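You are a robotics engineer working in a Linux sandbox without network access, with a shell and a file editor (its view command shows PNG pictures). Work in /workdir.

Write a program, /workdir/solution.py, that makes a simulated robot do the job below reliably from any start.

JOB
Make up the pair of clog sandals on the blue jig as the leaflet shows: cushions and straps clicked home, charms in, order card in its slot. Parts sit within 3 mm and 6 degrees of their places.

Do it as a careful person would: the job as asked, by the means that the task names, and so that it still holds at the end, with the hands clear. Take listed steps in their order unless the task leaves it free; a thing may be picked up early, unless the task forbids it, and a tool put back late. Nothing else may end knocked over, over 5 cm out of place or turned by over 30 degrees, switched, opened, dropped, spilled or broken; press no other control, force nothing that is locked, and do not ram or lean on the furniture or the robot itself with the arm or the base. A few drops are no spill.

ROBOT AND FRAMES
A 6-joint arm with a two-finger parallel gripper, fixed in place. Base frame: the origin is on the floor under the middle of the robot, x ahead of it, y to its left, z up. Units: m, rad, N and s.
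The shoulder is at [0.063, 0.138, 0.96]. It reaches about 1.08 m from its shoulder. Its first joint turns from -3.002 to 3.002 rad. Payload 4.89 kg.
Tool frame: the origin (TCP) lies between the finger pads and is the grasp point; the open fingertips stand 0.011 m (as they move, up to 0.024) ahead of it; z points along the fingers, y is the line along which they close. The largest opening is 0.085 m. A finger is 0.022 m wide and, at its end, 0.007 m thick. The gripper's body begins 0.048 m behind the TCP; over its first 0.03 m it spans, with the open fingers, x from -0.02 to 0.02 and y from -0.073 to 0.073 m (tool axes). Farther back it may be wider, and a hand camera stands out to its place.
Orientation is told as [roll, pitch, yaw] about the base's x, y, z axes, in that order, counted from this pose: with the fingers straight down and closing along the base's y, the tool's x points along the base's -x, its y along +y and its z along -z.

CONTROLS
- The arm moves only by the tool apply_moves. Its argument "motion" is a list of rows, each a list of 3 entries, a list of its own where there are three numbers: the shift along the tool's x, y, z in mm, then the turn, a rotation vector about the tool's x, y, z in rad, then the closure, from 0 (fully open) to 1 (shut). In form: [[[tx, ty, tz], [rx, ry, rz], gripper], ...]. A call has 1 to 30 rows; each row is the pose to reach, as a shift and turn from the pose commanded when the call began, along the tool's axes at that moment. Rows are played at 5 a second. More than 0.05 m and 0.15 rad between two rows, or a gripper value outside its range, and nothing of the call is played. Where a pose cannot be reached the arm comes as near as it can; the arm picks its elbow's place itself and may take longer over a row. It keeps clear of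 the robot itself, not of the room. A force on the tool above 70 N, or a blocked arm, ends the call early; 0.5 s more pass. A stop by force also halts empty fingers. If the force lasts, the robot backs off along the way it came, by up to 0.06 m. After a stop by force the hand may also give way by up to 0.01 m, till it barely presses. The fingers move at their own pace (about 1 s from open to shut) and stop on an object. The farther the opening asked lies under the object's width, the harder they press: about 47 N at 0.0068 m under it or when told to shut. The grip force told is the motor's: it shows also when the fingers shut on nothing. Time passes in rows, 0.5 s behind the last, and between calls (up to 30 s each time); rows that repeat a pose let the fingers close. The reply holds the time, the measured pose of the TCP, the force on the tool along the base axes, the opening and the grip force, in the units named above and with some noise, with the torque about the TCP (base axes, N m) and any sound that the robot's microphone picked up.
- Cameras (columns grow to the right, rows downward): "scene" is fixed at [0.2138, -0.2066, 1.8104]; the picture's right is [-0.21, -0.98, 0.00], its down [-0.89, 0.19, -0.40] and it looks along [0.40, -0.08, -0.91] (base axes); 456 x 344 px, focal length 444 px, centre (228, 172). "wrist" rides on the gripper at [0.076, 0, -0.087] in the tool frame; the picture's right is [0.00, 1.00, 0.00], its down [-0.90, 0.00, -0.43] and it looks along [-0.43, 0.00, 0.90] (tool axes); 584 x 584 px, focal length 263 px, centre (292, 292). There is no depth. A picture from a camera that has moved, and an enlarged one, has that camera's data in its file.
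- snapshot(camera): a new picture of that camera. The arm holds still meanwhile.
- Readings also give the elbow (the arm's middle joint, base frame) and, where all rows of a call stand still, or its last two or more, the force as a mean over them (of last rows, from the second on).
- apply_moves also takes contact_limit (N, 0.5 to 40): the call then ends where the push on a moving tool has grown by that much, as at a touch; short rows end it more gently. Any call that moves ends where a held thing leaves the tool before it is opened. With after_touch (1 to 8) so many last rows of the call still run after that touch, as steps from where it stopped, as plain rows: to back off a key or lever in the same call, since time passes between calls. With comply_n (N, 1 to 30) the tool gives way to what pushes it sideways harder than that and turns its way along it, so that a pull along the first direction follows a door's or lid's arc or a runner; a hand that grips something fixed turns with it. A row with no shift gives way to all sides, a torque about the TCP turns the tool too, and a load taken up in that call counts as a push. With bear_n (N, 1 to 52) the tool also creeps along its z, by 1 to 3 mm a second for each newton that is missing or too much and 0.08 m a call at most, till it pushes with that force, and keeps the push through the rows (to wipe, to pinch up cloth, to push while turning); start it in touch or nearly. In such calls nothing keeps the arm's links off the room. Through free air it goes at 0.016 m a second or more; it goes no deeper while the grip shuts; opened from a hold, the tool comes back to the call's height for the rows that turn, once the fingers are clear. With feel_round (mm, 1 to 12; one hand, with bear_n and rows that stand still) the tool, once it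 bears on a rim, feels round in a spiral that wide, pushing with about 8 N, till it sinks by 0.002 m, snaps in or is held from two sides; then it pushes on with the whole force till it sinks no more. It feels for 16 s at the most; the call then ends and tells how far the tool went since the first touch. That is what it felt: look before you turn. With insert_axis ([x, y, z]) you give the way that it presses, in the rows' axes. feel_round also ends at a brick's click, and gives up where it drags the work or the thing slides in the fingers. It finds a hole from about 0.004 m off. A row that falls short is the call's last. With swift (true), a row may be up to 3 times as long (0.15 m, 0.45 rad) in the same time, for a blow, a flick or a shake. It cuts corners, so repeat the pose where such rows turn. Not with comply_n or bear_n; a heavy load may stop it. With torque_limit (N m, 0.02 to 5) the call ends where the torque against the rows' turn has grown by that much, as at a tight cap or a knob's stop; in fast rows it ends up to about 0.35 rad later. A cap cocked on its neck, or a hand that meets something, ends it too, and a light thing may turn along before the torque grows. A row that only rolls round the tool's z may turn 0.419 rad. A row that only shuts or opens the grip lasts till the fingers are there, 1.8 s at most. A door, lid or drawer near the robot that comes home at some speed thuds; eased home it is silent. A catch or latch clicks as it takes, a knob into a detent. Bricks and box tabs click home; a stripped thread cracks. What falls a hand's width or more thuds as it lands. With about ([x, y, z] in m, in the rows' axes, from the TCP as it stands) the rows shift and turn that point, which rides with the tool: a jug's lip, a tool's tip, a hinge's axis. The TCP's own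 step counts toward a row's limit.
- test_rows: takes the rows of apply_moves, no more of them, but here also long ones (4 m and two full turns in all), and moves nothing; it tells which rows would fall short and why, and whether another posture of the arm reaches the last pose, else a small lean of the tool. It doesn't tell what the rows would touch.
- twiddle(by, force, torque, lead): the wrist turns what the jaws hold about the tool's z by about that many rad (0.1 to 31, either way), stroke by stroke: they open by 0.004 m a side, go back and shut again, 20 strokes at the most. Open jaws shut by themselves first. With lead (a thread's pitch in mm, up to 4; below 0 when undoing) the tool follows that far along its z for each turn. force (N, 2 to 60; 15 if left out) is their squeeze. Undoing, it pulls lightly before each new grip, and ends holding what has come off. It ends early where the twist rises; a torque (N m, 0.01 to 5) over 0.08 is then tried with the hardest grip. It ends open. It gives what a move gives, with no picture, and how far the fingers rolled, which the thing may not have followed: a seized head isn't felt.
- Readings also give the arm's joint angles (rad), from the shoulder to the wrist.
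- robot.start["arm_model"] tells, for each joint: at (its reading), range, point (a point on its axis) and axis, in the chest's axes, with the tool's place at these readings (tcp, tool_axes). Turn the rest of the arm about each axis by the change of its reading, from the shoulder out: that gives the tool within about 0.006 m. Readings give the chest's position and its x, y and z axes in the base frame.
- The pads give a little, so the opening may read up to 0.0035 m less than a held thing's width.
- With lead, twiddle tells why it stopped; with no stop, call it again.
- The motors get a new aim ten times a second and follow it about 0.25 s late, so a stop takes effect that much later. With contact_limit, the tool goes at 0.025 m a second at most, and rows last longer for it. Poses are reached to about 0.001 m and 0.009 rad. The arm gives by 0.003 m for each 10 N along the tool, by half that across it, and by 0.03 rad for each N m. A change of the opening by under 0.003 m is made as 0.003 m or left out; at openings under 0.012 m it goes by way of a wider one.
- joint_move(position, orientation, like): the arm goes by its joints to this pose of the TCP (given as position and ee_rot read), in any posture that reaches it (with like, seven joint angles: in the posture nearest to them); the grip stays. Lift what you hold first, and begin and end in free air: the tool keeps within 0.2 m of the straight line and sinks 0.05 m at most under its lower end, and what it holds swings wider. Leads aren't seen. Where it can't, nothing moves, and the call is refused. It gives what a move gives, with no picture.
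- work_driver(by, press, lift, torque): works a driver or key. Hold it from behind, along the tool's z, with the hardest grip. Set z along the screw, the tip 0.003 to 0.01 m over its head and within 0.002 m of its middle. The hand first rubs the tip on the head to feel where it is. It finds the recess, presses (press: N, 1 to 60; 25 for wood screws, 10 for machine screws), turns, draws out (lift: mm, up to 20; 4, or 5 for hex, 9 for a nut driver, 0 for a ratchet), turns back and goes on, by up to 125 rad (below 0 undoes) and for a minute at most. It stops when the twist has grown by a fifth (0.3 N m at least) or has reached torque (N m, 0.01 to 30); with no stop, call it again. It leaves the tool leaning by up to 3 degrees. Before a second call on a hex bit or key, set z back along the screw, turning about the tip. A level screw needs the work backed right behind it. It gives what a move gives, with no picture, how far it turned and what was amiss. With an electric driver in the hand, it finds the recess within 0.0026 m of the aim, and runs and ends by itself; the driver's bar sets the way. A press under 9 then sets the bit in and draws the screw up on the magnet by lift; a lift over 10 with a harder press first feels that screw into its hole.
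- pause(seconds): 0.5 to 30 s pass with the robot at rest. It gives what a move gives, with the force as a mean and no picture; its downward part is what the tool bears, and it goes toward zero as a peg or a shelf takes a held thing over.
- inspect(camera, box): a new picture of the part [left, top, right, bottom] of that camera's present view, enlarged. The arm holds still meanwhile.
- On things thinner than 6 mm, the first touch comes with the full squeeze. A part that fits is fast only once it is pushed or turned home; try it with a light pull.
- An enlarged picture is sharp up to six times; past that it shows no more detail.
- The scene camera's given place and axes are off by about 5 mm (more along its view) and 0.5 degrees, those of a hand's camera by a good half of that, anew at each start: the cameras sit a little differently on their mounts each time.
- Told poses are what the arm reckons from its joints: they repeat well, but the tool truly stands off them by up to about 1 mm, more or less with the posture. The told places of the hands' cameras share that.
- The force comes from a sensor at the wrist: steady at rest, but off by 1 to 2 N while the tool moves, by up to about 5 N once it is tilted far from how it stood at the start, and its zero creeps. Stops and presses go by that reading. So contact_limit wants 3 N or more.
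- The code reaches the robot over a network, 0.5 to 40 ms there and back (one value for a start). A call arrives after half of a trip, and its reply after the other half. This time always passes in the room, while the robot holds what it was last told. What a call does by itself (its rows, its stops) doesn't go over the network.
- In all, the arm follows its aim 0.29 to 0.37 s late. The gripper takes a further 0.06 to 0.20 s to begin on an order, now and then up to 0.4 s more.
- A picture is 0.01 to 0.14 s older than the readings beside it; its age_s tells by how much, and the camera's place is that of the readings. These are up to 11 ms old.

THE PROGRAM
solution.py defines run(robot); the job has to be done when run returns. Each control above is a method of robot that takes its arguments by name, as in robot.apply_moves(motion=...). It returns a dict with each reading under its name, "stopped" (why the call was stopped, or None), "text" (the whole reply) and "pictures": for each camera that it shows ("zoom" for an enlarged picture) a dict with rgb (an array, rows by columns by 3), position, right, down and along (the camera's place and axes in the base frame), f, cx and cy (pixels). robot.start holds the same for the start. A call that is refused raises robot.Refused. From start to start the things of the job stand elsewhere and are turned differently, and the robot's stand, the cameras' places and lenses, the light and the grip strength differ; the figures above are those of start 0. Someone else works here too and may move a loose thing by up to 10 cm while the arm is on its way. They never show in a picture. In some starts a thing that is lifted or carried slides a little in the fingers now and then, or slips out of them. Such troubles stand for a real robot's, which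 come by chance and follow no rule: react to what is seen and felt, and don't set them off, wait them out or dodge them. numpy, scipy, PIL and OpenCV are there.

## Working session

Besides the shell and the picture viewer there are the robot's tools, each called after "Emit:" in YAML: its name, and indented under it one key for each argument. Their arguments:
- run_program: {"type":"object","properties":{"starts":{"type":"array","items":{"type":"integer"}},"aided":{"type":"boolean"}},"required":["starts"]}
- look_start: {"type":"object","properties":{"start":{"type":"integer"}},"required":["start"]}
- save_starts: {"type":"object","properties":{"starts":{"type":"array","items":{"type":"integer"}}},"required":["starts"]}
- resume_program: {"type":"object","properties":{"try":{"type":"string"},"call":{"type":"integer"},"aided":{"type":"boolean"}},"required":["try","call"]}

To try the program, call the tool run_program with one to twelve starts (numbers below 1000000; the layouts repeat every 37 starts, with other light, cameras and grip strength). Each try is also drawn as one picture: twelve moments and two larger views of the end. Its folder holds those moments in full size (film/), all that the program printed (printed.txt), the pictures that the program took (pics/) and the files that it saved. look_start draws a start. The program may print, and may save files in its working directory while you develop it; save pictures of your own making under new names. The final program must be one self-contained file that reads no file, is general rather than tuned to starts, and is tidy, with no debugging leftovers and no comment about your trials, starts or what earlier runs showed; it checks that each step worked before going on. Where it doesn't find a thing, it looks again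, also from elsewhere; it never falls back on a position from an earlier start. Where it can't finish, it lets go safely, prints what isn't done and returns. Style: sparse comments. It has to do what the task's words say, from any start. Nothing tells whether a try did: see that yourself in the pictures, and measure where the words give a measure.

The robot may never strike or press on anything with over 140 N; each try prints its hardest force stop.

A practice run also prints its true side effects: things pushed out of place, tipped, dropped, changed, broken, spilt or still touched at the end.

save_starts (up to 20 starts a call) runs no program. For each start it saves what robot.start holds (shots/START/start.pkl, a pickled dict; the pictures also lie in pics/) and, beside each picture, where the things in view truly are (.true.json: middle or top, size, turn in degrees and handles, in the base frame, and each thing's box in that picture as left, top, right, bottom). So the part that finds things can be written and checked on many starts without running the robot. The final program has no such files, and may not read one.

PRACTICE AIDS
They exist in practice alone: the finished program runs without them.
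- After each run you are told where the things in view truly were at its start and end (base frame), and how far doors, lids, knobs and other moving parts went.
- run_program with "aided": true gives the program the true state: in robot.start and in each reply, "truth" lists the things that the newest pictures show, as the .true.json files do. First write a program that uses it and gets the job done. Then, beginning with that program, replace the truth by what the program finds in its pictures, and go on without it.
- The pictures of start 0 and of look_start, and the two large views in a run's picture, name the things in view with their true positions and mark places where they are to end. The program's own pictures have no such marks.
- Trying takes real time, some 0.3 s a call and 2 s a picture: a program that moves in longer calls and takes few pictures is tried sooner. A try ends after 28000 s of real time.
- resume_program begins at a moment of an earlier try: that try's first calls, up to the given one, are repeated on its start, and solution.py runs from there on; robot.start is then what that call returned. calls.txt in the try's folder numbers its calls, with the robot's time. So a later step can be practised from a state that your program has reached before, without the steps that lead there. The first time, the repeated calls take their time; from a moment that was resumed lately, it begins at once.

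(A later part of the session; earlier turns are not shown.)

View /workdir/runs/016_start4/film.png

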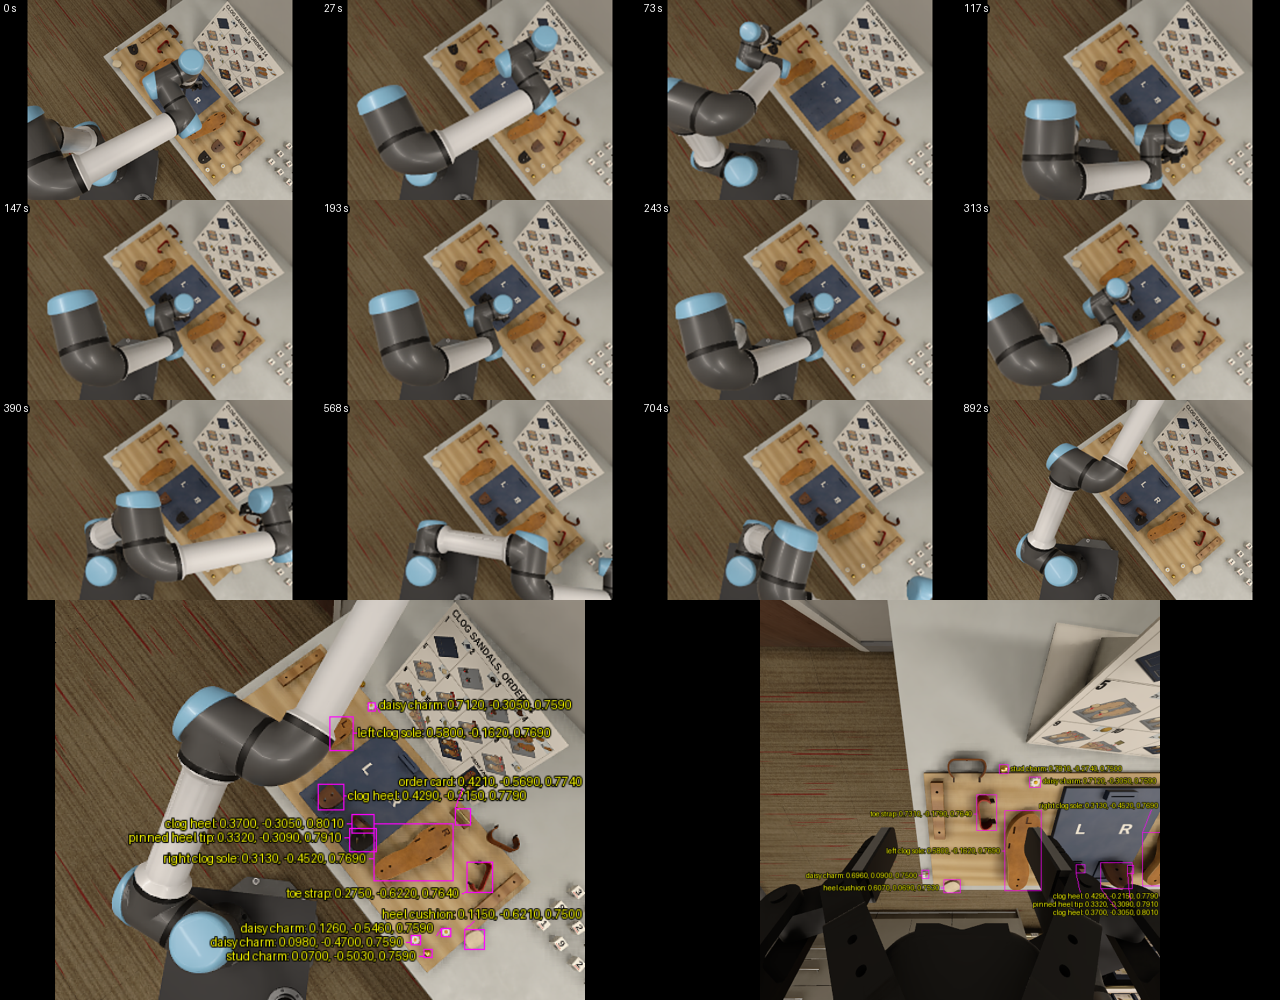

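```bash
cd /workdir; for d in runs/014_* runs/015_*; do awk '/==/{name=$0} /lowered|felt/{print FILENAME, name, "|", $0}' $d/log.txt | cut -c6-150; done | sed 's/log.txt//; s/stopped in row//; s/: the force.*//' | awk '{print}' | head -130
```

```text
014_start0/ c35 == left heel tip 1 | c50    lowered [0.4 0.2 -0.8] short 0 [-0.0 0.4 1.2]  6
014_start0/ c53 == right heel tip 1 | c71    lowered [0.4 -0.1 -0.8] short 0 [0.8 0.8 0.8]  6
014_start0/ c74 == left heel 1 | c93    lowered [-0.0 0.2 -0.5] short 0 [1.4 1.0 1.6]  22
014_start0/ c97 == right heel 1 | c113    lowered [0.5 0.1 -0.8] short 0 [1.1 0.6 0.7]  22
014_start0/ c117 == left sole 1 | c134    lowered [-0.1 -0.3 -0.0] short 0 [0.4 0.2 0.5]  14
014_start0/ c137 == right sole 1 | c153    lowered [0.1 -0.1 -0.5] short 0 [1.3 1.0 1.3]  14
014_start0/ c156 == left cushion 1 | c174    lowered [0.2 -0.0 2.4] short 0.20 [1.8 1.1 0.9]  6
014_start0/ c186 == right cushion 1 | c204    lowered [0.5 -0.0 0.6] short 0 [1.7 0.8 1.1]  6
014_start0/ c232 == left toe strap 2 | c248    lowered [0.5 -0.1 1.5] short 0 [0.8 1.1 1.5]  9
014_start0/ c265 == right toe strap 1 | c283    lowered [-0.1 0.0 1.3] short 0 [1.2 1.1 1.2]  9
014_start0/ c311 == left instep strap 2 | c329    lowered [0.2 0.1 1.0] short 0 [1.2 1.2 1.9]  9
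014_start0/ c355 == right instep strap 2 | c374    lowered [0.1 0.1 8.0] short 0.46 [1.3 0.6 0.5]  5
014_start0/ c355 == right instep strap 2 | c375    lowered [-0.0 -0.1 0.6] short 0.46 [1.6 1.1 12.3] 
014_start0/ c387 == left daisy 1 1 | c407    lowered [-0.0 -0.9 -0.1] short 0 [1.5 1.8 1.5]  8
014_start0/ c410 == left daisy 2 1 | c432    lowered [-0.2 -0.5 -0.2] short 0.22 [1.7 1.4 1.8]  8
014_start0/ c435 == right daisy 1 1 | c455    lowered [-0.5 0.0 -0.5] short 0.67 [0.8 1.8 1.0]  8
014_start0/ c458 == right daisy 2 1 | c477    lowered [0.1 -0.1 6.2] short 0 [0.6 1.4 0.9]  6
014_start0/ c458 == right daisy 2 1 | c478    lowered [0.1 -0.1 6.2] short 0 [0.8 1.8 1.1]  5
014_start0/ c458 == right daisy 2 1 | c488    lowered [-0.2 0.9 4.7] short 0 [1.0 2.7 1.4]  6
014_start0/ c458 == right daisy 2 1 | c489    lowered [0.0 -0.0 -1.4] short 0 [-0.0 1.4 6.0] 
014_start0/ c492 == left stud 1 | c511    lowered [-0.1 -0.1 -0.3] short 0.06 [1.1 1.6 0.5]  8
014_start1/ c35 == left heel tip 1 | c50    lowered [-0.1 -0.4 -0.6] short 0 [0.8 -0.4 1.2]  6
014_start2/ c35 == left heel tip 1 | c55    lowered [0.1 0.4 2.9] short 0 [0.0 -0.3 -0.8]  5
014_start2/ c35 == left heel tip 1 | c56    lowered [0.1 0.3 -0.8] short 0 [-1.3 -1.6 6.1] 
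014_start2/ c59 == right heel tip 1 | c77    lowered [-0.1 -0.2 -0.8] short 0 [-0.3 -0.0 0.3]  6
014_start2/ c80 == left heel 1 | c98    lowered [0.3 -0.0 -0.7] short 0 [0.1 0.2 0.1]  22
014_start2/ c102 == right heel 1 | c119    lowered [0.1 -0.0 -0.5] short 0 [-0.1 -0.0 0.4]  22
014_start2/ c135 == left sole 2 | c152    lowered [0.1 -0.1 -0.2] short 0 [-0.5 -1.2 0.8]  14
014_start2/ c155 == right sole 1 | c172    lowered [0.1 -0.4 -0.4] short 0 [0.2 -0.1 0.8]  14
014_start2/ c175 == left cushion 1 | c194    lowered [0.3 0.6 3.9] short 0.02 [0.4 0.1 0.1]  4
014_start2/ c175 == left cushion 1 | c195    lowered [0.3 0.5 -0.7] short 0.02 [-1.2 -0.8 8.2] 
014_start2/ c208 == right cushion 1 | c225    lowered [0.5 -0.1 2.4] short 0 [-0.0 0.1 -0.1]  6
014_start2/ c251 == left toe strap 2 | c267    lowered [0.2 -0.1 1.3] short 0 [-0.1 -0.7 0.7]  9
014_start2/ c309 == right toe strap 3 | c326    lowered [0.3 0.1 1.1] short 0 [0.6 -0.6 1.2]  9
014_start2/ c351 == left instep strap 2 | c370    lowered [-0.3 -0.5 8.8] short 0 [-0.2 -0.9 -0.3]  5
014_start2/ c351 == left instep strap 2 | c371    lowered [-0.5 -0.7 0.7] short 0 [0.3 -0.8 0.0]  7
014_start2/ c410 == right instep strap 3 | c428    lowered [0.3 0.2 0.9] short 0 [-0.2 -1.1 0.3]  8
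014_start2/ c439 == left daisy 1 1 | c458    lowered [-0.3 0.0 -0.4] short 0.40 [0.2 -1.1 1.1]  8
014_start2/ c461 == left daisy 2 1 | c479    lowered [-0.2 0.0 -0.2] short 0.17 [0.3 -0.1 0.6]  8
014_start2/ c482 == right daisy 1 1 | c499    lowered [-0.0 0.3 0.1] short 0 [0.7 -1.1 1.6]  8
014_start2/ c502 == right daisy 2 1 | c522    lowered [0.2 -0.2 1.1] short 0 [0.2 -0.9 0.4]  8
014_start4/ c35 == left heel tip 1 | c53    lowered [0.6 -0.0 4.2] short 0 [0.4 -0.2 0.2]  4
014_start4/ c35 == left heel tip 1 | c54    lowered [0.5 -0.2 3.8] short 0 [-0.2 -0.5 0.8]  5
014_start4/ c35 == left heel tip 1 | c64    lowered [0.0 -0.2 -1.0] short 0 [-0.1 0.1 0.0]  6
014_start5/ c35 == left heel tip 1 | c51    lowered [0.4 -0.4 -0.6] short 0 [-0.1 -0.5 1.6]  6
014_start5/ c54 == right heel tip 1 | c73    lowered [-0.4 0.3 -0.6] short 0 [-0.1 -0.9 0.6]  6
014_start5/ c76 == left heel 1 | c94    lowered [-0.0 -0.1 -0.7] short 0 [0.5 -0.6 1.6]  22
014_start5/ c98 == right heel 1 | c116    lowered [0.3 -0.8 -0.9] short 0 [0.2 0.5 1.5]  22
014_start5/ c120 == left sole 1 | c135    lowered [0.3 0.2 -0.4] short 0 [0.6 0.0 1.2]  14
014_start5/ c138 == right sole 1 | c155    lowered [0.4 -0.2 -0.5] short 0 [0.4 0.4 1.1]  14
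014_start5/ c158 == left cushion 1 | c177    lowered [0.5 0.1 4.0] short 0.57 [0.3 -0.8 1.0]  4
014_start5/ c158 == left cushion 1 | c178    lowered [0.3 -0.2 1.1] short 0.57 [0.4 -1.1 0.3]  4
014_start6/ c35 == left heel tip 1 | c53    lowered [0.6 -0.1 -0.5] short 0 [-0.4 0.2 1.1]  6
```

```bash
cd /workdir; cat dev/models.py dev/plan.py
```

```text
from geom import *

BLACK, BROWN, TAN, CREAM, RED, LEATHER, WHITE, YELLOW, GOLD, STEEL, KHAKI, SHADE, BLUE, PINE, OAK, GREY, FLOOR, OTHER = range(18)

HEEL_SIDE = np.array([(-29.2, 7.2), (-27.3, 11.6), (-24.2, 15.7), (-20.2, 19.1), (-15.1, 22.1), (-9.1, 24.8),
                      (-2, 26.4), (4, 27.0), (29.3, 27.7)])
CUSHION_SIDE = np.array([(25.2, 3.5), (24.2, 8.8), (22.2, 13.3), (19.2, 16.8), (14.2, 19.6), (7, 20.9)])
# Along the right sole: x, the two sides' y, top and bottom.
SOLE_SECTIONS = np.array([
    (-30.3, -2.3, 2.3, 40, 24), (-28, -10.4, 10.4, 40, 24), (-24, -15.6, 15.6, 40, 24), (-18, -20, 20, 40, 24),
    (-10, -23.8, 23.8, 40, 24), (0, -26, 26, 40, 24), (15, -27.3, 27, 40, 24), (30, -29.1, 27.3, 39.6, 24),
    (45, -30.3, 25.9, 38.1, 23), (60, -31.7, 23.6, 33.1, 17.2), (75, -33.4, 23.4, 26.8, 9.4),
    (90, -35.2, 26.3, 22.4, 3.2), (105, -36.3, 30.6, 22, 0), (120, -37.5, 36.2, 22, 0), (135, -37.9, 39.8, 22, 0),
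    (150, -36.3, 40, 22, 0), (165, -32.7, 39.2, 22, 0), (178, -27.2, 36.8, 22, 0), (189, -20.3, 33.1, 22, 0),
    (197, -13, 27.8, 22, 1), (203, -4.3, 22.8, 22, 2), (206.6, 3.6, 15.6, 22, 2)])
TOE_SLOTS, INSTEP_SLOTS = (160.8, 3.5, 10.5), (112.7, -3.3, 8.5)
TOE_ARCH = [(22, 39.4), (28.8, 39.1), (35.4, 36.9), (39.7, 32.3), (41, 26.7), (40.2, 21.4), (37.7, 16.6),
            (34.2, 12.2), (29.2, 8.8)]
INSTEP_ARCH = [(22, 49.4), (28.6, 49.1), (35.1, 46.5), (39.6, 40.7), (41, 33.5), (40.3, 26.6), (38.3, 20.3),
               (35.1, 14.6), (29.8, 9.4)]
TABLE, JIG_TOP, POCKET_X, POCKET_Y, CARD_X = -9.0, 15.0, -98.6, 56.5, 135.0


def mirrored(side):
    return np.r_[side * [1, -1], side[::-1]]


def tip_shape():
    shape = Shape().loft([level(mirrored(HEEL_SIDE), z) for z in (0, 8)], BLACK)
    for x in (-12, 12):
        shape.lathe([(3, 8), (3, 43.3), (1.8, 45)], x, n=14, paint=STEEL)
    return shape.done()


def heel_shape():
    shape = Shape().loft([level(mirrored(HEEL_SIDE), z) for z in (0, 16)], BROWN)
    for x in (-12, 12):
        shape.mark(level(circle(3.52, x), 16)).mark(level(circle(3.52, x), 0), -EZ)
    return shape.done()


def sole_shape(side):
    shape = Shape().loft([[(x, -side * a, low), (x, -side * b, low), (x, -side * b, top), (x, -side * a, top)]
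                          for x, a, b, top, low in SOLE_SECTIONS], TAN)
    for x in (-12, 12):
        shape.mark(level(circle(3.4, x), 40))
    for x, y, half in (TOE_SLOTS, INSTEP_SLOTS):
        for y in (-side * y - 28, -side * y + 28):
            shape.mark(level(rectangle(x - half, x + half, y - 2.2, y + 2.2), 22))
    return shape.done()


def cushion_shape(stretch=(1, 1)):
    outline = mirrored(np.r_[CUSHION_SIDE, CUSHION_SIDE[::-1] * [-1, 1]]) * stretch
    shape = Shape().loft([level(outline, z) for z in (0, 7.3)], SHADE)
    return shape.loft([level(outline * k, z) for k, z in ((0.995, 7.3), (0.96, 8.4), (0.9, 9))], CREAM).done()


def strap_shape(arch, half, tab, holes, paint):
    arch = np.array(arch)
    path = np.r_[arch[::-1] * [-1, 1], arch]
    steps = unit(np.diff(path, axis=0))
    inward = unit(np.r_[steps[:1], steps] + np.r_[steps, steps[-1:]])[:, ::-1] * [1, -1]
    shape = Shape().loft([[(-half, *o), (half, *o), (half, *i), (-half, *i)]
                          for o, i in zip(path, path + 3.05 * inward)], paint)
    for y in (-28, 28):
        shape.box(-tab, tab, y - 1.6, y + 1.6, 0, 10.6, BLACK)
    for y in holes:
        shape.mark(level(circle(2.97, 0, y), arch[0, 1])).mark(level(circle(2.97, 0, y), arch[0, 1] - 3), -EZ)
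    return shape.done()


def stem(shape):
    return shape.lathe([(1.6, 0), (2.6, 1.5), (2.6, 8)], n=14, paint=GOLD).done()


def daisy_shape():
    petals = circle(1, n=48) * np.tile([10.92, 10.76, 10.18, 9.43, 10.18, 10.76], 8)[:, None]
    shape = Shape().loft([level(petals * k, z) for k, z in ((1, 8.1), (1, 15.05), (0.82, 17.1))], WHITE)
    return stem(shape.lathe([(4.15, 17.1), (4.05, 18.55), (1.5, 19.55)], n=16, paint=YELLOW))


def stud_shape():
    return stem(Shape().lathe([(9.02, 8), (9.02, 16.1), (6.97, 19.55), (3, 21.1)], n=28, paint=GOLD))


def card_shape():
    return Shape().box(-0.8, 0.8, -25, 25, 0, 45, KHAKI).done()


def jig_shape(pockets):
    shape = Shape().loft([level(rectangle(i - 149.7, 149.7 - i, i - 119.7, 119.7 - i), z)
                          for i, z in ((0.4, 0), (0, 0.4), (0, 14.3), (0.4, 14.7))], BLUE)
    shape.box(CARD_X - 10.8, CARD_X + 10.8, -31.9, 31.9, 14.7, 28.7, BLUE)
    shape.mark(level(rectangle(CARD_X - 1.4, CARD_X + 1.4, -25.7, 25.7), 28.7))
    shape.mark(level([(25.5, 66.4), (54.7, 66.4), (54.7, 59.9), (30.6, 59.9), (30.6, 44.2), (25.5, 44.2)], 14.7))
    shape.mark(level([(36, -50.3), (25.5, -50.3), (25.5, -44), (54.7, -44), (54.7, -58)], 14.7), closed=False)
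    x0, x1 = POCKET_X - 30.1, POCKET_X + 30.1
    for y in (-POCKET_Y, POCKET_Y) if pockets else ():
        for bar in ((x0 - 3.8, x1 + 3.8, y - 32.8, y - 29), (x0 - 3.8, x1 + 3.8, y + 29, y + 32.8),
                    (x0 - 3.8, x0, y - 29, y + 29), (x1, x1 + 3.8, y - 29, y + 29)):
            shape.box(*bar, 14.7, 18.8, BLUE)
    return shape.done()


def bench_shapes():
    """The table, the board and what stands fixed on them, in the jig's frame; last comes the neighbours' place."""
    boxes = [(-209.5, 590, -1100, 475, -30, TABLE, GREY), (-179.5, 179.5, -439.7, 439.7, TABLE, 0, PINE),
             (135, 159, -230, -170, 0, 13.8, OAK)]
    for side in (-1, 1):
        boxes.append((8.4, 161.8, side * 410 - 13.7, side * 410 + 13.7, 0, 13.8, OAK))
        boxes.append((-125, -111, side * 200 - 20, side * 200 + 20, 0, 24, OAK))
    boxes += [(x - 15, x + 15, y - 15, y + 15, TABLE, 16, OTHER) for x in (121, 184, 247) for y in (-528, -592, -656)]
    return [Shape().box(*box).done() for box in boxes]


def leaflet_shape():
    shape = Shape().loft([[(0, y, TABLE), (0, y, -3), (150, y, 258), (240, y, TABLE)] for y in (-210.5, 210.5)], OTHER)
    face = spin(EY, -60)
    for y in (-201, -100.5, 0, 100.5, 201):
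        shape.mark(apply(face, [(7, y, 0), (270, y, 0)]) - 3 * EZ, face[:3, 2], closed=False)
    for x in (7, 95, 183, 270):
        shape.mark(apply(face, [(x, -201, 0), (x, 201, 0)]) - 3 * EZ, face[:3, 2], closed=False)
    return shape.done()
from arm import *
from functools import cache


def lattice(xs, ys, zs):
    return np.stack(np.meshgrid(xs, ys, zs), -1).reshape(-1, 3).astype(float)


def patch(x=(0, 0), y=(0, 0), z=(0, 0)):
    return lattice(*(np.linspace(a, b, int(np.clip(b - a + 1, 1, 12))) for a, b in (x, y, z)))


def pinches(kind):
    """Where a part can be held: closing line, width, the faces that the pads can touch, and a cost."""
    if kind is TIP:
        return [(EX, 30, patch(z=(12, 43)), 0), (EY, 54.8, patch(x=(6, 26), z=(0, 8)), 0.6)]
    if kind is HEEL:
        return [(EY, 54.8, patch(x=(4, 26), z=(0, 16)), 0), (EX, 58.5, patch(y=(-6, 6), z=(0, 16)), 0.4),
                (EZ, 16, patch((-20, 22), (-18, 18), (8, 8)), 1)]
    if kind.large:
        side = 1 if kind is LEFT_SOLE else -1
        return [(unit([-0.06 * side, 1, 0]), 56.5, patch((56, 76), (4.5 * side,) * 2, (15, 30)), 0)]
    if kind is CUSHION:
        return [(EY, 41.8, patch(x=(-7, 7), z=(0, 7)), 0), (EX, 50.4, patch(y=(-4, 4), z=(0, 7)), 0.4),
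                (EZ, 9, patch((-20, 20), (-16, 16), (4.5, 4.5)), 1)]
    if kind in (TOE_STRAP, INSTEP_STRAP):
        half, top, bulge = (15, 39.4, 26.7) if kind is TOE_STRAP else (12, 49.4, 33.5)
        return [(EX, 2 * half, patch(y=(-10, 10), z=(top - 3, top)), 0), (EY, 82, patch((-half, half), z=(bulge,) * 2), 0.6),
                (EZ, 3, patch((-half, half), (-10, 10), (top - 1.5,) * 2), 1)]
    if kind.small:
        width, top = (21.6, 15) if kind is DAISY else (18, 16)
        return [(turn(EZ * a) @ EY, width, patch(z=(8, top)), 0) for a in np.arange(8) * np.pi / 8]
    return [(EX, 1.6, patch(y=(-10, 10), z=(24, 45)), 0)]


class Grips:
    """All the ways of holding a kind of part: tool poses in the part's frame, with widths and costs."""

    def __init__(self, kind):
        poses, widths, costs = [], [], []
        for axis, width, faces, cost in pinches(kind):
            tip, centre, found = finger_reach(width), faces.mean(0), []
            first = EZ if abs(axis[2]) < 0.5 else EX
            shifts = lattice([-8, -4, 0, 4, 8], [0], np.arange(-12, 20, 1.5))
            for a in np.radians(np.arange(0, 360, 7.5)):
                z = turn(axis * a) @ first
                R = np.c_[np.cross(axis, z), axis, z]
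                touch, body = ((p - centre) @ R - shifts[:, None] for p in (faces, kind.dust))
                inset = np.stack([6.3 - np.abs(touch[..., 0]), -4.7 - touch[..., 2]])
                depth = 4.7 + np.maximum(inset.min(0), 0) - np.linalg.norm(np.minimum(inset, 0), axis=0)
                cover = np.clip(np.minimum(depth, touch[..., 2] + 34) / 3, 0, 1).mean(1)
                x, y, ahead = np.abs(body[..., 0]), np.abs(body[..., 1]), body[..., 2]
                struck = (y > width / 2 + 1.8) & (x < 12) & (ahead < 1.5) & (y < width / 2 + 22)
                struck |= (ahead < -35) & (x < 22) & (y > width / 2 + 1.8) | (ahead + tip < -44) & (x < 45)
                for shift, share in zip(shifts[~struck.any(1)], cover[~struck.any(1)]):
                    found.append((pose(centre + R @ (shift - tip * EZ), R), share, abs(shift[0]) / 40 + max(shift[2] - 10, 0) / 60))
            best = max(share for _, share, _ in found)
            for G, share, extra in found:
                if share > 0.3 * best:
                    poses += [G, G @ spin(EZ, 180)]
                    widths += [width] * 2
                    costs += [cost + extra + 2 * (1 - share / best) ** 2] * 2
        self.poses, self.widths, self.costs = np.array(poses), np.array(widths), np.array(costs)


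grips_of = cache(Grips)


@cache
def hand_points(shut, opened):
    """Points on the fingertips over their stroke, on the rest of the gripper with its camera, and on the wrist."""
    tips, body = [], []
    outline = [(-11, -18), (-11, -14), (-11, -10), (-11, -7), (-11, -4.7), (-9.6, -1.4), (-6.3, 0), (-2.1, 0)]
    outline = np.r_[outline, np.multiply(outline, [-1, 1])]
    for width in {shut, opened}:
        h, tip = width / 2, finger_reach(width)
        for y in (h + 0.5, h + 3.3, h + 6.55):
            tips += [np.c_[outline[:, 0], np.full(len(outline), s * y), outline[:, 1] + tip] for s in (-1, 1)]
        tips.append(lattice([-8.5, -4, 0, 4, 8.5], [-h - 15, -h - 11, h + 11, h + 15], [tip - 12]))
    for ys, xs, z in (([h + 3, h + 12], [-10, 10], tip - 27), (h + np.array([3, 13, 23, 32]), [-16, 0, 16], tip - 40),
                      (np.linspace(5, 62 + 0.26 * h, 7), [-20, 0, 20], -52), (np.linspace(5, 62 + 0.26 * h, 7), [-20, 20], -66)):
        body.append(lattice(xs, np.r_[ys, np.negative(ys)], [z]))
    body += [level(circle(44, n=20), z) for z in (-80, -95, -110, -130)]
    body.append(lattice(np.linspace(52, 113, 6), [-21, -7, 7, 21], [-74, -100, -135]))
    wrist = [level(circle(48, n=10), z) for z in (-150, -180, -210)]
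    return [np.concatenate(points) for points in (tips, body, wrist)]


class Space:
    """The room that the arm has, as height maps widened for the fingertips, the gripper and the wrist."""

    def __init__(self, scene, arm, things):
        self.arm, heights = arm, np.maximum(scene.ground, -120)
        for thing in things:
            stamp(heights, thing.kind.shape, thing.T)
        self.heights = heights
        self.maps = [cv2.dilate(heights, cv2.getStructuringElement(cv2.MORPH_ELLIPSE, (5, 5))),
                     cv2.dilate(heights, np.ones((15, 15))) + 3, cv2.dilate(heights, np.ones((37, 37))) + 6]
        self.airway = np.maximum(self.maps[1], 46)
        self.roomy = cv2.dilate(heights, cv2.getStructuringElement(cv2.MORPH_ELLIPSE, (11, 11)))

    def over(self, heights, poses, points):
        spots = points @ poses[:, :3, :3].transpose(0, 2, 1) + poses[:, None, :3, 3]
        return (spots[..., 2] - height_at(heights, spots)).min(1)

    def clearance(self, poses, shut, opened, least=-np.inf, leeway=0.0):
        """How far each tool pose could sink before anything touches; -inf where it is out of reach."""
        ok, links = self.arm.links(poses, leeway)
        gap = np.where(ok, (links[..., 2] - 52 - height_at(self.maps[2], links)).min(1), -np.inf)
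        for heights, points in zip(self.maps, hand_points(round(shut), round(opened))):
            live = np.nonzero(gap > least)[0]
            gap[live] = np.minimum(gap[live], self.over(heights, poses[live], points))
        return gap

    def path_clear(self, path, widths, load, margin):
        poses = np.array(path)
        poses = np.concatenate([poses, (poses[1:] * 2 + poses[:-1]) / 3, (poses[1:] + poses[:-1] * 2) / 3])
        if self.clearance(poses, *widths, leeway=1).min() < margin:
            return False
        points = hand_points(*map(round, widths))[0]
        return self.over(self.airway, poses, points if load is None else np.r_[points, load]).min() >= margin


def opening_for(width, gap):
    return np.minimum(width + 2 * gap, FULL_OPEN)


def backed(poses, distance):
    return poses @ pose(-distance * EZ)


def slant(poses):
    return np.degrees(np.arccos(np.clip(-poses[..., 2, 2], -1, 1)))


BACK_OFF, STEEPEST = 45.0, 72.0


class Plan:
    def __init__(self, grip, width, gap, place, cost, staged):
        self.grip, self.width, self.gap, self.place, self.cost, self.staged = grip, width, gap, place, cost, staged


def pick_costs(space, kind, T):
    """For every grip, the cost of taking the part at T with it (inf where it can't) and the gap beside each finger."""
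    grips = grips_of(kind)
    poses = T @ grips.poses
    costs, gaps = np.full(len(poses), np.inf), np.zeros(len(poses))
    usable = (slant(poses) < STEEPEST) & (np.abs(poses[:, 2, 1]) < 0.55)
    for width in np.unique(grips.widths):
        for gap, extra in ((6, 0), (3, 0.5)):
            i = np.nonzero(usable & (grips.widths == width) & np.isinf(costs))[0]
            opened = opening_for(width, gap)
            for back in (0, 12, BACK_OFF):
                i = i[space.clearance(backed(poses[i], back), opened if back else width, opened, 1) > 1.2]
            i = i[space.arm.links(pose(25 * EZ) @ poses[i])[0]]
            snug = space.over(space.roomy, poses[i], hand_points(round(width), round(opened))[0])
            costs[i] = grips.costs[i] + extra + 0.6 * np.clip(1 - snug / 2.5, 0, 1) + (slant(poses[i]) / 60) ** 2 + 4 * poses[i, 2, 1] ** 2
            gaps[i] = gap
    return costs, gaps


def best_place(space, kind, costs, gaps, places, slack, staged=False):
    """The cheapest of those grips that can also bring the part to one of the places, or to within slack over it."""
    grips, best = grips_of(kind), None
    for place in places:
        i = np.nonzero(costs < (best.cost if best else np.inf))[0]
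        i = i[slant(place @ grips.poses[i]) < STEEPEST]
        for width in np.unique(grips.widths[i]):
            k = i[grips.widths[i] == width]
            poses = place @ grips.poses[k]
            short = np.maximum(1.2 - space.clearance(poses, width, opening_for(width, 3), -slack), 0)
            total = costs[k] + (slant(poses) / 50) ** 2 + 0.35 * np.minimum(short, 9) + 8 * poses[:, 2, 1] ** 2
            total += 0.3 * np.maximum(np.abs(space.arm.roll(poses)) - 2.5, 0) / 0.5
            total[(short > slack) | ~space.arm.links(pose(70 * EZ) @ poses)[0]] = np.inf
            j = total.argmin()
            if total[j] < (best.cost if best else np.inf):
                best = Plan(grips.poses[k[j]], width, gaps[k[j]], place, total[j], staged)
                best.short = short[j]  #dbg
    return best
```

```bash
cd /workdir/dev; cat sub.py dbg.py build.py; cat vision.py
```

```text
def sub(f,a,b,n=1):
    f='/workdir/dev/'+f; s=open(f).read(); assert a in s,(f,a); open(f,'w').write(s.replace(a,b) if n==0 else s.replace(a,b,n))
def between(f,a,b,new):
    f='/workdir/dev/'+f; s=open(f).read(); i=s.index(a); j=s.index(b,i+1) if b else len(s); open(f,'w').write(s[:i]+new+s[j:])
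import pickle, time, sys, re
LOG = open('log.txt', 'w')
STATE = {'n': 0, 'calls': 0, 't0': time.process_time()}


def fmt(x):
    if isinstance(x, np.ndarray):
        if x.shape == (4, 4):
            return fmt(x[:3, 3]) + 'r' + fmt(np.degrees(rotvec(x)))
        return '[' + ' '.join('%.1f' % v for v in x.ravel()) + ']'
    return '%.2f' % x if isinstance(x, (float, np.floating)) else str(x)


def log(*a):
    print('c%d' % STATE['calls'], *map(fmt, a), file=LOG, flush=True)


def keep(name, views, things):
    STATE['n'] += 1
    data = [dict(jpg=cv2.imencode('.jpg', v.rgb, [1, 96])[1], f=v.f, cx=v.centre[0] + .5, cy=v.centre[1] + .5, T=v.T, tool=v.tool, width=v.width) for v in views]
    SHOTS.append((STATE['n'], name, data, [(t.kind.name, t.T, t.score) for t in things]))
    log('   shot', STATE['n'], name, *['%s %.2f' % (t.kind.name, t.score) for t in things[:2]])


SHOTS = []


class Spy:
    def __init__(self, robot):
        self.robot = robot

    def __getattr__(self, name):
        f = getattr(self.robot, name)
        if name in ('start', 'Refused'):
            return f

        def call(**k):
            STATE['calls'] += 1
            r = f(**k)
            print('c%d' % STATE['calls'], name, {a: b for a, b in k.items() if a != 'motion'}, len(k.get('motion', [])), re.sub(r'(joint angles|elbow|chest position|chest axes|joints allow)[^|]*\|? ?', '', r['text'].replace('\n', ' | '))[:700], file=TEXT, flush=True)
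            return r
        return call


TEXT = open('text.txt', 'w')
plain_run = run


def audit(robot):
    job = STATE['job']
    hand = job.hand
    if 'truth' not in robot.start:
        return
    jig = Thing(JIG_KIND, np.eye(4))
    job.refit(jig, hand.look(jig.points(), 5), doubt=3.0)
    seen = {}
    for box in ([0, 0, 292, 584], [292, 0, 584, 584]):
        r = robot.inspect(camera='wrist', box=box)
        for t in r['truth'] if isinstance(r['truth'], list) else r['truth']['things']:
            seen[t['name'], tuple(t['centre'])] = t
    for step in job.steps:
        b = step.base
        T = step.seat
        while b.base:
            T, b = b.seat @ T, b.base
        want = apply(jig.T @ T, step.kind.middle)
        key = step.kind.name.split()[-1] if not step.kind.small else step.kind.name
        key = {'heel': 'clog heel', 'strap': step.kind.name}.get(key, key)
        c = [(np.linalg.norm(apply(hand.base, np.array(t['centre']) * 1000) - want), i, t) for i, t in enumerate(seen.values()) if key in t['name']]
        if c:
            d, _, t = min(c)
            log('AUDIT', step.name, apply(hand.base, np.array(t['centre']) * 1000) - want, 'yaw', t['yaw'] + np.degrees(rotvec(hand.base)[2]), 'tilt', t['tilt'])
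        else:
            log('AUDIT', step.name, 'unseen')


def run(robot):
    try:
        plain_run(Spy(robot))
        audit(robot)
    finally:
        job = STATE.get('job')
        log('cpu', time.process_time() - STATE['t0'])
        extra = job and dict(base=job.hand.base, mount=job.hand.mount, shoulder=job.hand.arm.shoulder, board=job.scene.board, richness=job.scene.richness, leaflet=job.scene.fixed[-1][1])
        pickle.dump((extra, SHOTS), open('shots.pkl', 'wb'))
import sys,re,os
os.chdir('/workdir/dev')
final='--final' in sys.argv; extra=[a for a in sys.argv[1:] if a!='--final']
mods=[m for m in['geom','models','parts','vision','scene','arm','plan','survey','bench','job'] if os.path.exists(m+'.py')]
head=open('head.py').read() if os.path.exists('head.py') else ''
body=[]
for f in [m+'.py' for m in mods]+([] if final else ['dbg.py'])+extra:
    s=open(f).read()
    s=re.sub(r'^from (geom|models|parts|scene|vision|arm|plan|survey|bench|job) import \*\n','',s,flags=re.M)
    if head and f[:-3] in mods: s=re.sub(r'^(import|from) .*\n','',s,flags=re.M)
    if final: s=re.sub(r'^.*#dbg\n','',s,flags=re.M)
    body.append(s.strip('\n'))
open('/workdir/solution.py','w').write(head+'\n\n\n'.join(body)+'\n')
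compile(open('/workdir/solution.py').read(),'solution.py','exec')
print(sum(1 for _ in open('/workdir/solution.py')),'lines')
from parts import *


def slide(shape, T, view, reach):
    """The picture shift, up to reach pixels, that lays the shape's edges best on the picture's."""
    k, part, _ = edge_points(shape, T, view, 200, creases=False)
    if len(k) < 10:
        return np.zeros(2)
    _, pixels, normal = edge_frame(shape, T, view, k, part)
    pitch = max(1.0, reach / 16)
    tone = cv2.GaussianBlur(np.sqrt(view.tone), (0, 0), pitch * 0.7)
    grid = np.arange(-reach, reach + 0.1, pitch)
    shifts = np.stack(np.meshgrid(grid, grid), -1).reshape(-1, 1, 2)
    a, b = (sample(tone, pixels + shifts + s * pitch * normal) for s in (-1, 1))
    contrast = np.linalg.norm(a - b, axis=2) / ((a + b).mean(2) + 0.1)
    return shifts[(contrast / (contrast + 0.15)).mean(1).argmax(), 0]


def slips(shape, T, view, pivot, count=3):
    """The likeliest poses of a part that has slid between the pads, from T; all in the tool's frame."""
    k, part, _ = edge_points(shape, T, view, 200, creases=False)
    if len(k) < 10:
        return []
    points, _, normal = edge_frame(shape, T, view, k, part)
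    pitch = max(1.0, 0.5 * view.scale(pivot))
    tone = cv2.GaussianBlur(np.sqrt(view.tone), (0, 0), pitch * 0.7)
    shifts = np.array([(x, 0, z) for x in range(-10, 11) for z in range(-5, 16)], float)
    reach = np.linalg.norm((points - pivot)[:, ::2], axis=1).max()
    found = []
    for tilt in np.arange(-0.45, 0.45, max(1.2 / reach, 0.02)):
        R = turn(EY * tilt)
        pixels = view.project((points - pivot) @ R.T + pivot + shifts[:, None])
        a, b = (sample(tone, pixels + s * pitch * normal) for s in (-1, 1))
        contrast = np.linalg.norm(a - b, axis=2) / ((a + b).mean(2) + 0.1)
        scores = (contrast / (contrast + 0.15)).mean(1)
        found.append((scores.max(), tilt, pose(pivot + shifts[scores.argmax()], R) @ pose(-pivot) @ T))
    best = []
    for _, tilt, P in sorted(found, key=lambda f: -f[0]):
        if len(best) < count and all(abs(tilt - other) * reach > 3 for other, _ in best):
            best.append((tilt, P))
    return [P for _, P in best]


def match_edges(shape, T, view, reach, shift=0.0, count=260, others=()):
    """Points on the shape's edges with the picture edges found for them: points, targets, normals, weights."""
    k, part, kind = edge_points(shape, T, view, count, others=others)
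    if len(k) == 0:
        return np.zeros((0, 3)), np.zeros((0, 2)), np.zeros((0, 2)), np.zeros(0)
    points, pixels, normal = edge_frame(shape, T, view, k, part)
    along, contrast = find_edges(view, pixels + shift, normal, reach, np.where(kind == 0, shape.paint[k], -1))
    weight = contrast ** 2 / (contrast ** 2 + 0.06 ** 2) * np.array([1, 0.4, 1])[kind]
    return points, pixels + shift + along[:, None] * normal, normal, weight


FREE = np.array([30, 30, 30, 1, 1, 1.0])
FLAT = np.array([30, 30, 30, 1e-4, 1e-4, 1.0])


class Fit:
    def __init__(self, T, score, seen):
        self.T, self.score, self.seen = T, score, seen


def refine(shape, T, views, reaches, spread=FREE, count=260, others=()):
    """Fit the shape's pose to the pictures. Reaches are in millimetres; spread is the doubt about the given pose."""
    first = T
    for reach in reaches:
        matches = []
        for view in views:
            scale = view.scale(T[:3, 3])
            points, *rest = match_edges(shape, T, view, max(2.0, reach * scale), count=count, others=others)
            matches.append((view, scale, apply(inv(T), points), *rest))
        for _ in range(3):
            H, g = np.diag(1 / spread ** 2), offset(T, first) / spread ** 2
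            for view, scale, points, targets, normal, weight in matches:
                points = apply(T, points)
                q = apply(inv(view.T), points)
                slope = np.c_[normal, -(normal * q[:, :2]).sum(1) / q[:, 2]] * (view.f / q[:, 2:]) @ view.T[:3, :3].T
                J = np.c_[slope, np.cross(points - T[:3, 3], slope)] / scale
                error = ((targets - view.project(points)) * normal).sum(1) / scale
                width = max(reach / 2.5, 0.8 / scale)
                w = weight / (1 + (error / width) ** 2) ** 1.5 / (8 * width ** 2)
                H, g = H + J.T @ (J * w[:, None]), g + J.T @ (w * error)
            T = nudge(T, np.linalg.solve(H, g))
    return Fit(T, *agreement(shape, T, views, count, others))


def agreement(shape, T, views, count=260, others=()):
    """The share of the shape's visible outline that lies on an edge of the pictures, and how much of it shows."""
    hits = []
    for view in views:
        k, part, _ = edge_points(shape, T, view, count, False, others)
        if len(k):
            _, pixels, normal = edge_frame(shape, T, view, k, part)
            near = max(1.2, 0.4 * view.scale(T[:3, 3]))
            along, contrast = find_edges(view, pixels, normal, 2 * near)
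            hits.append(contrast ** 2 / (contrast ** 2 + 0.05 ** 2) / (1 + (along / near) ** 4))
    hits = np.concatenate(hits + [np.zeros(0)])
    return (hits.mean() if len(hits) > 15 else 0.0), len(hits) / (count * len(views))
```

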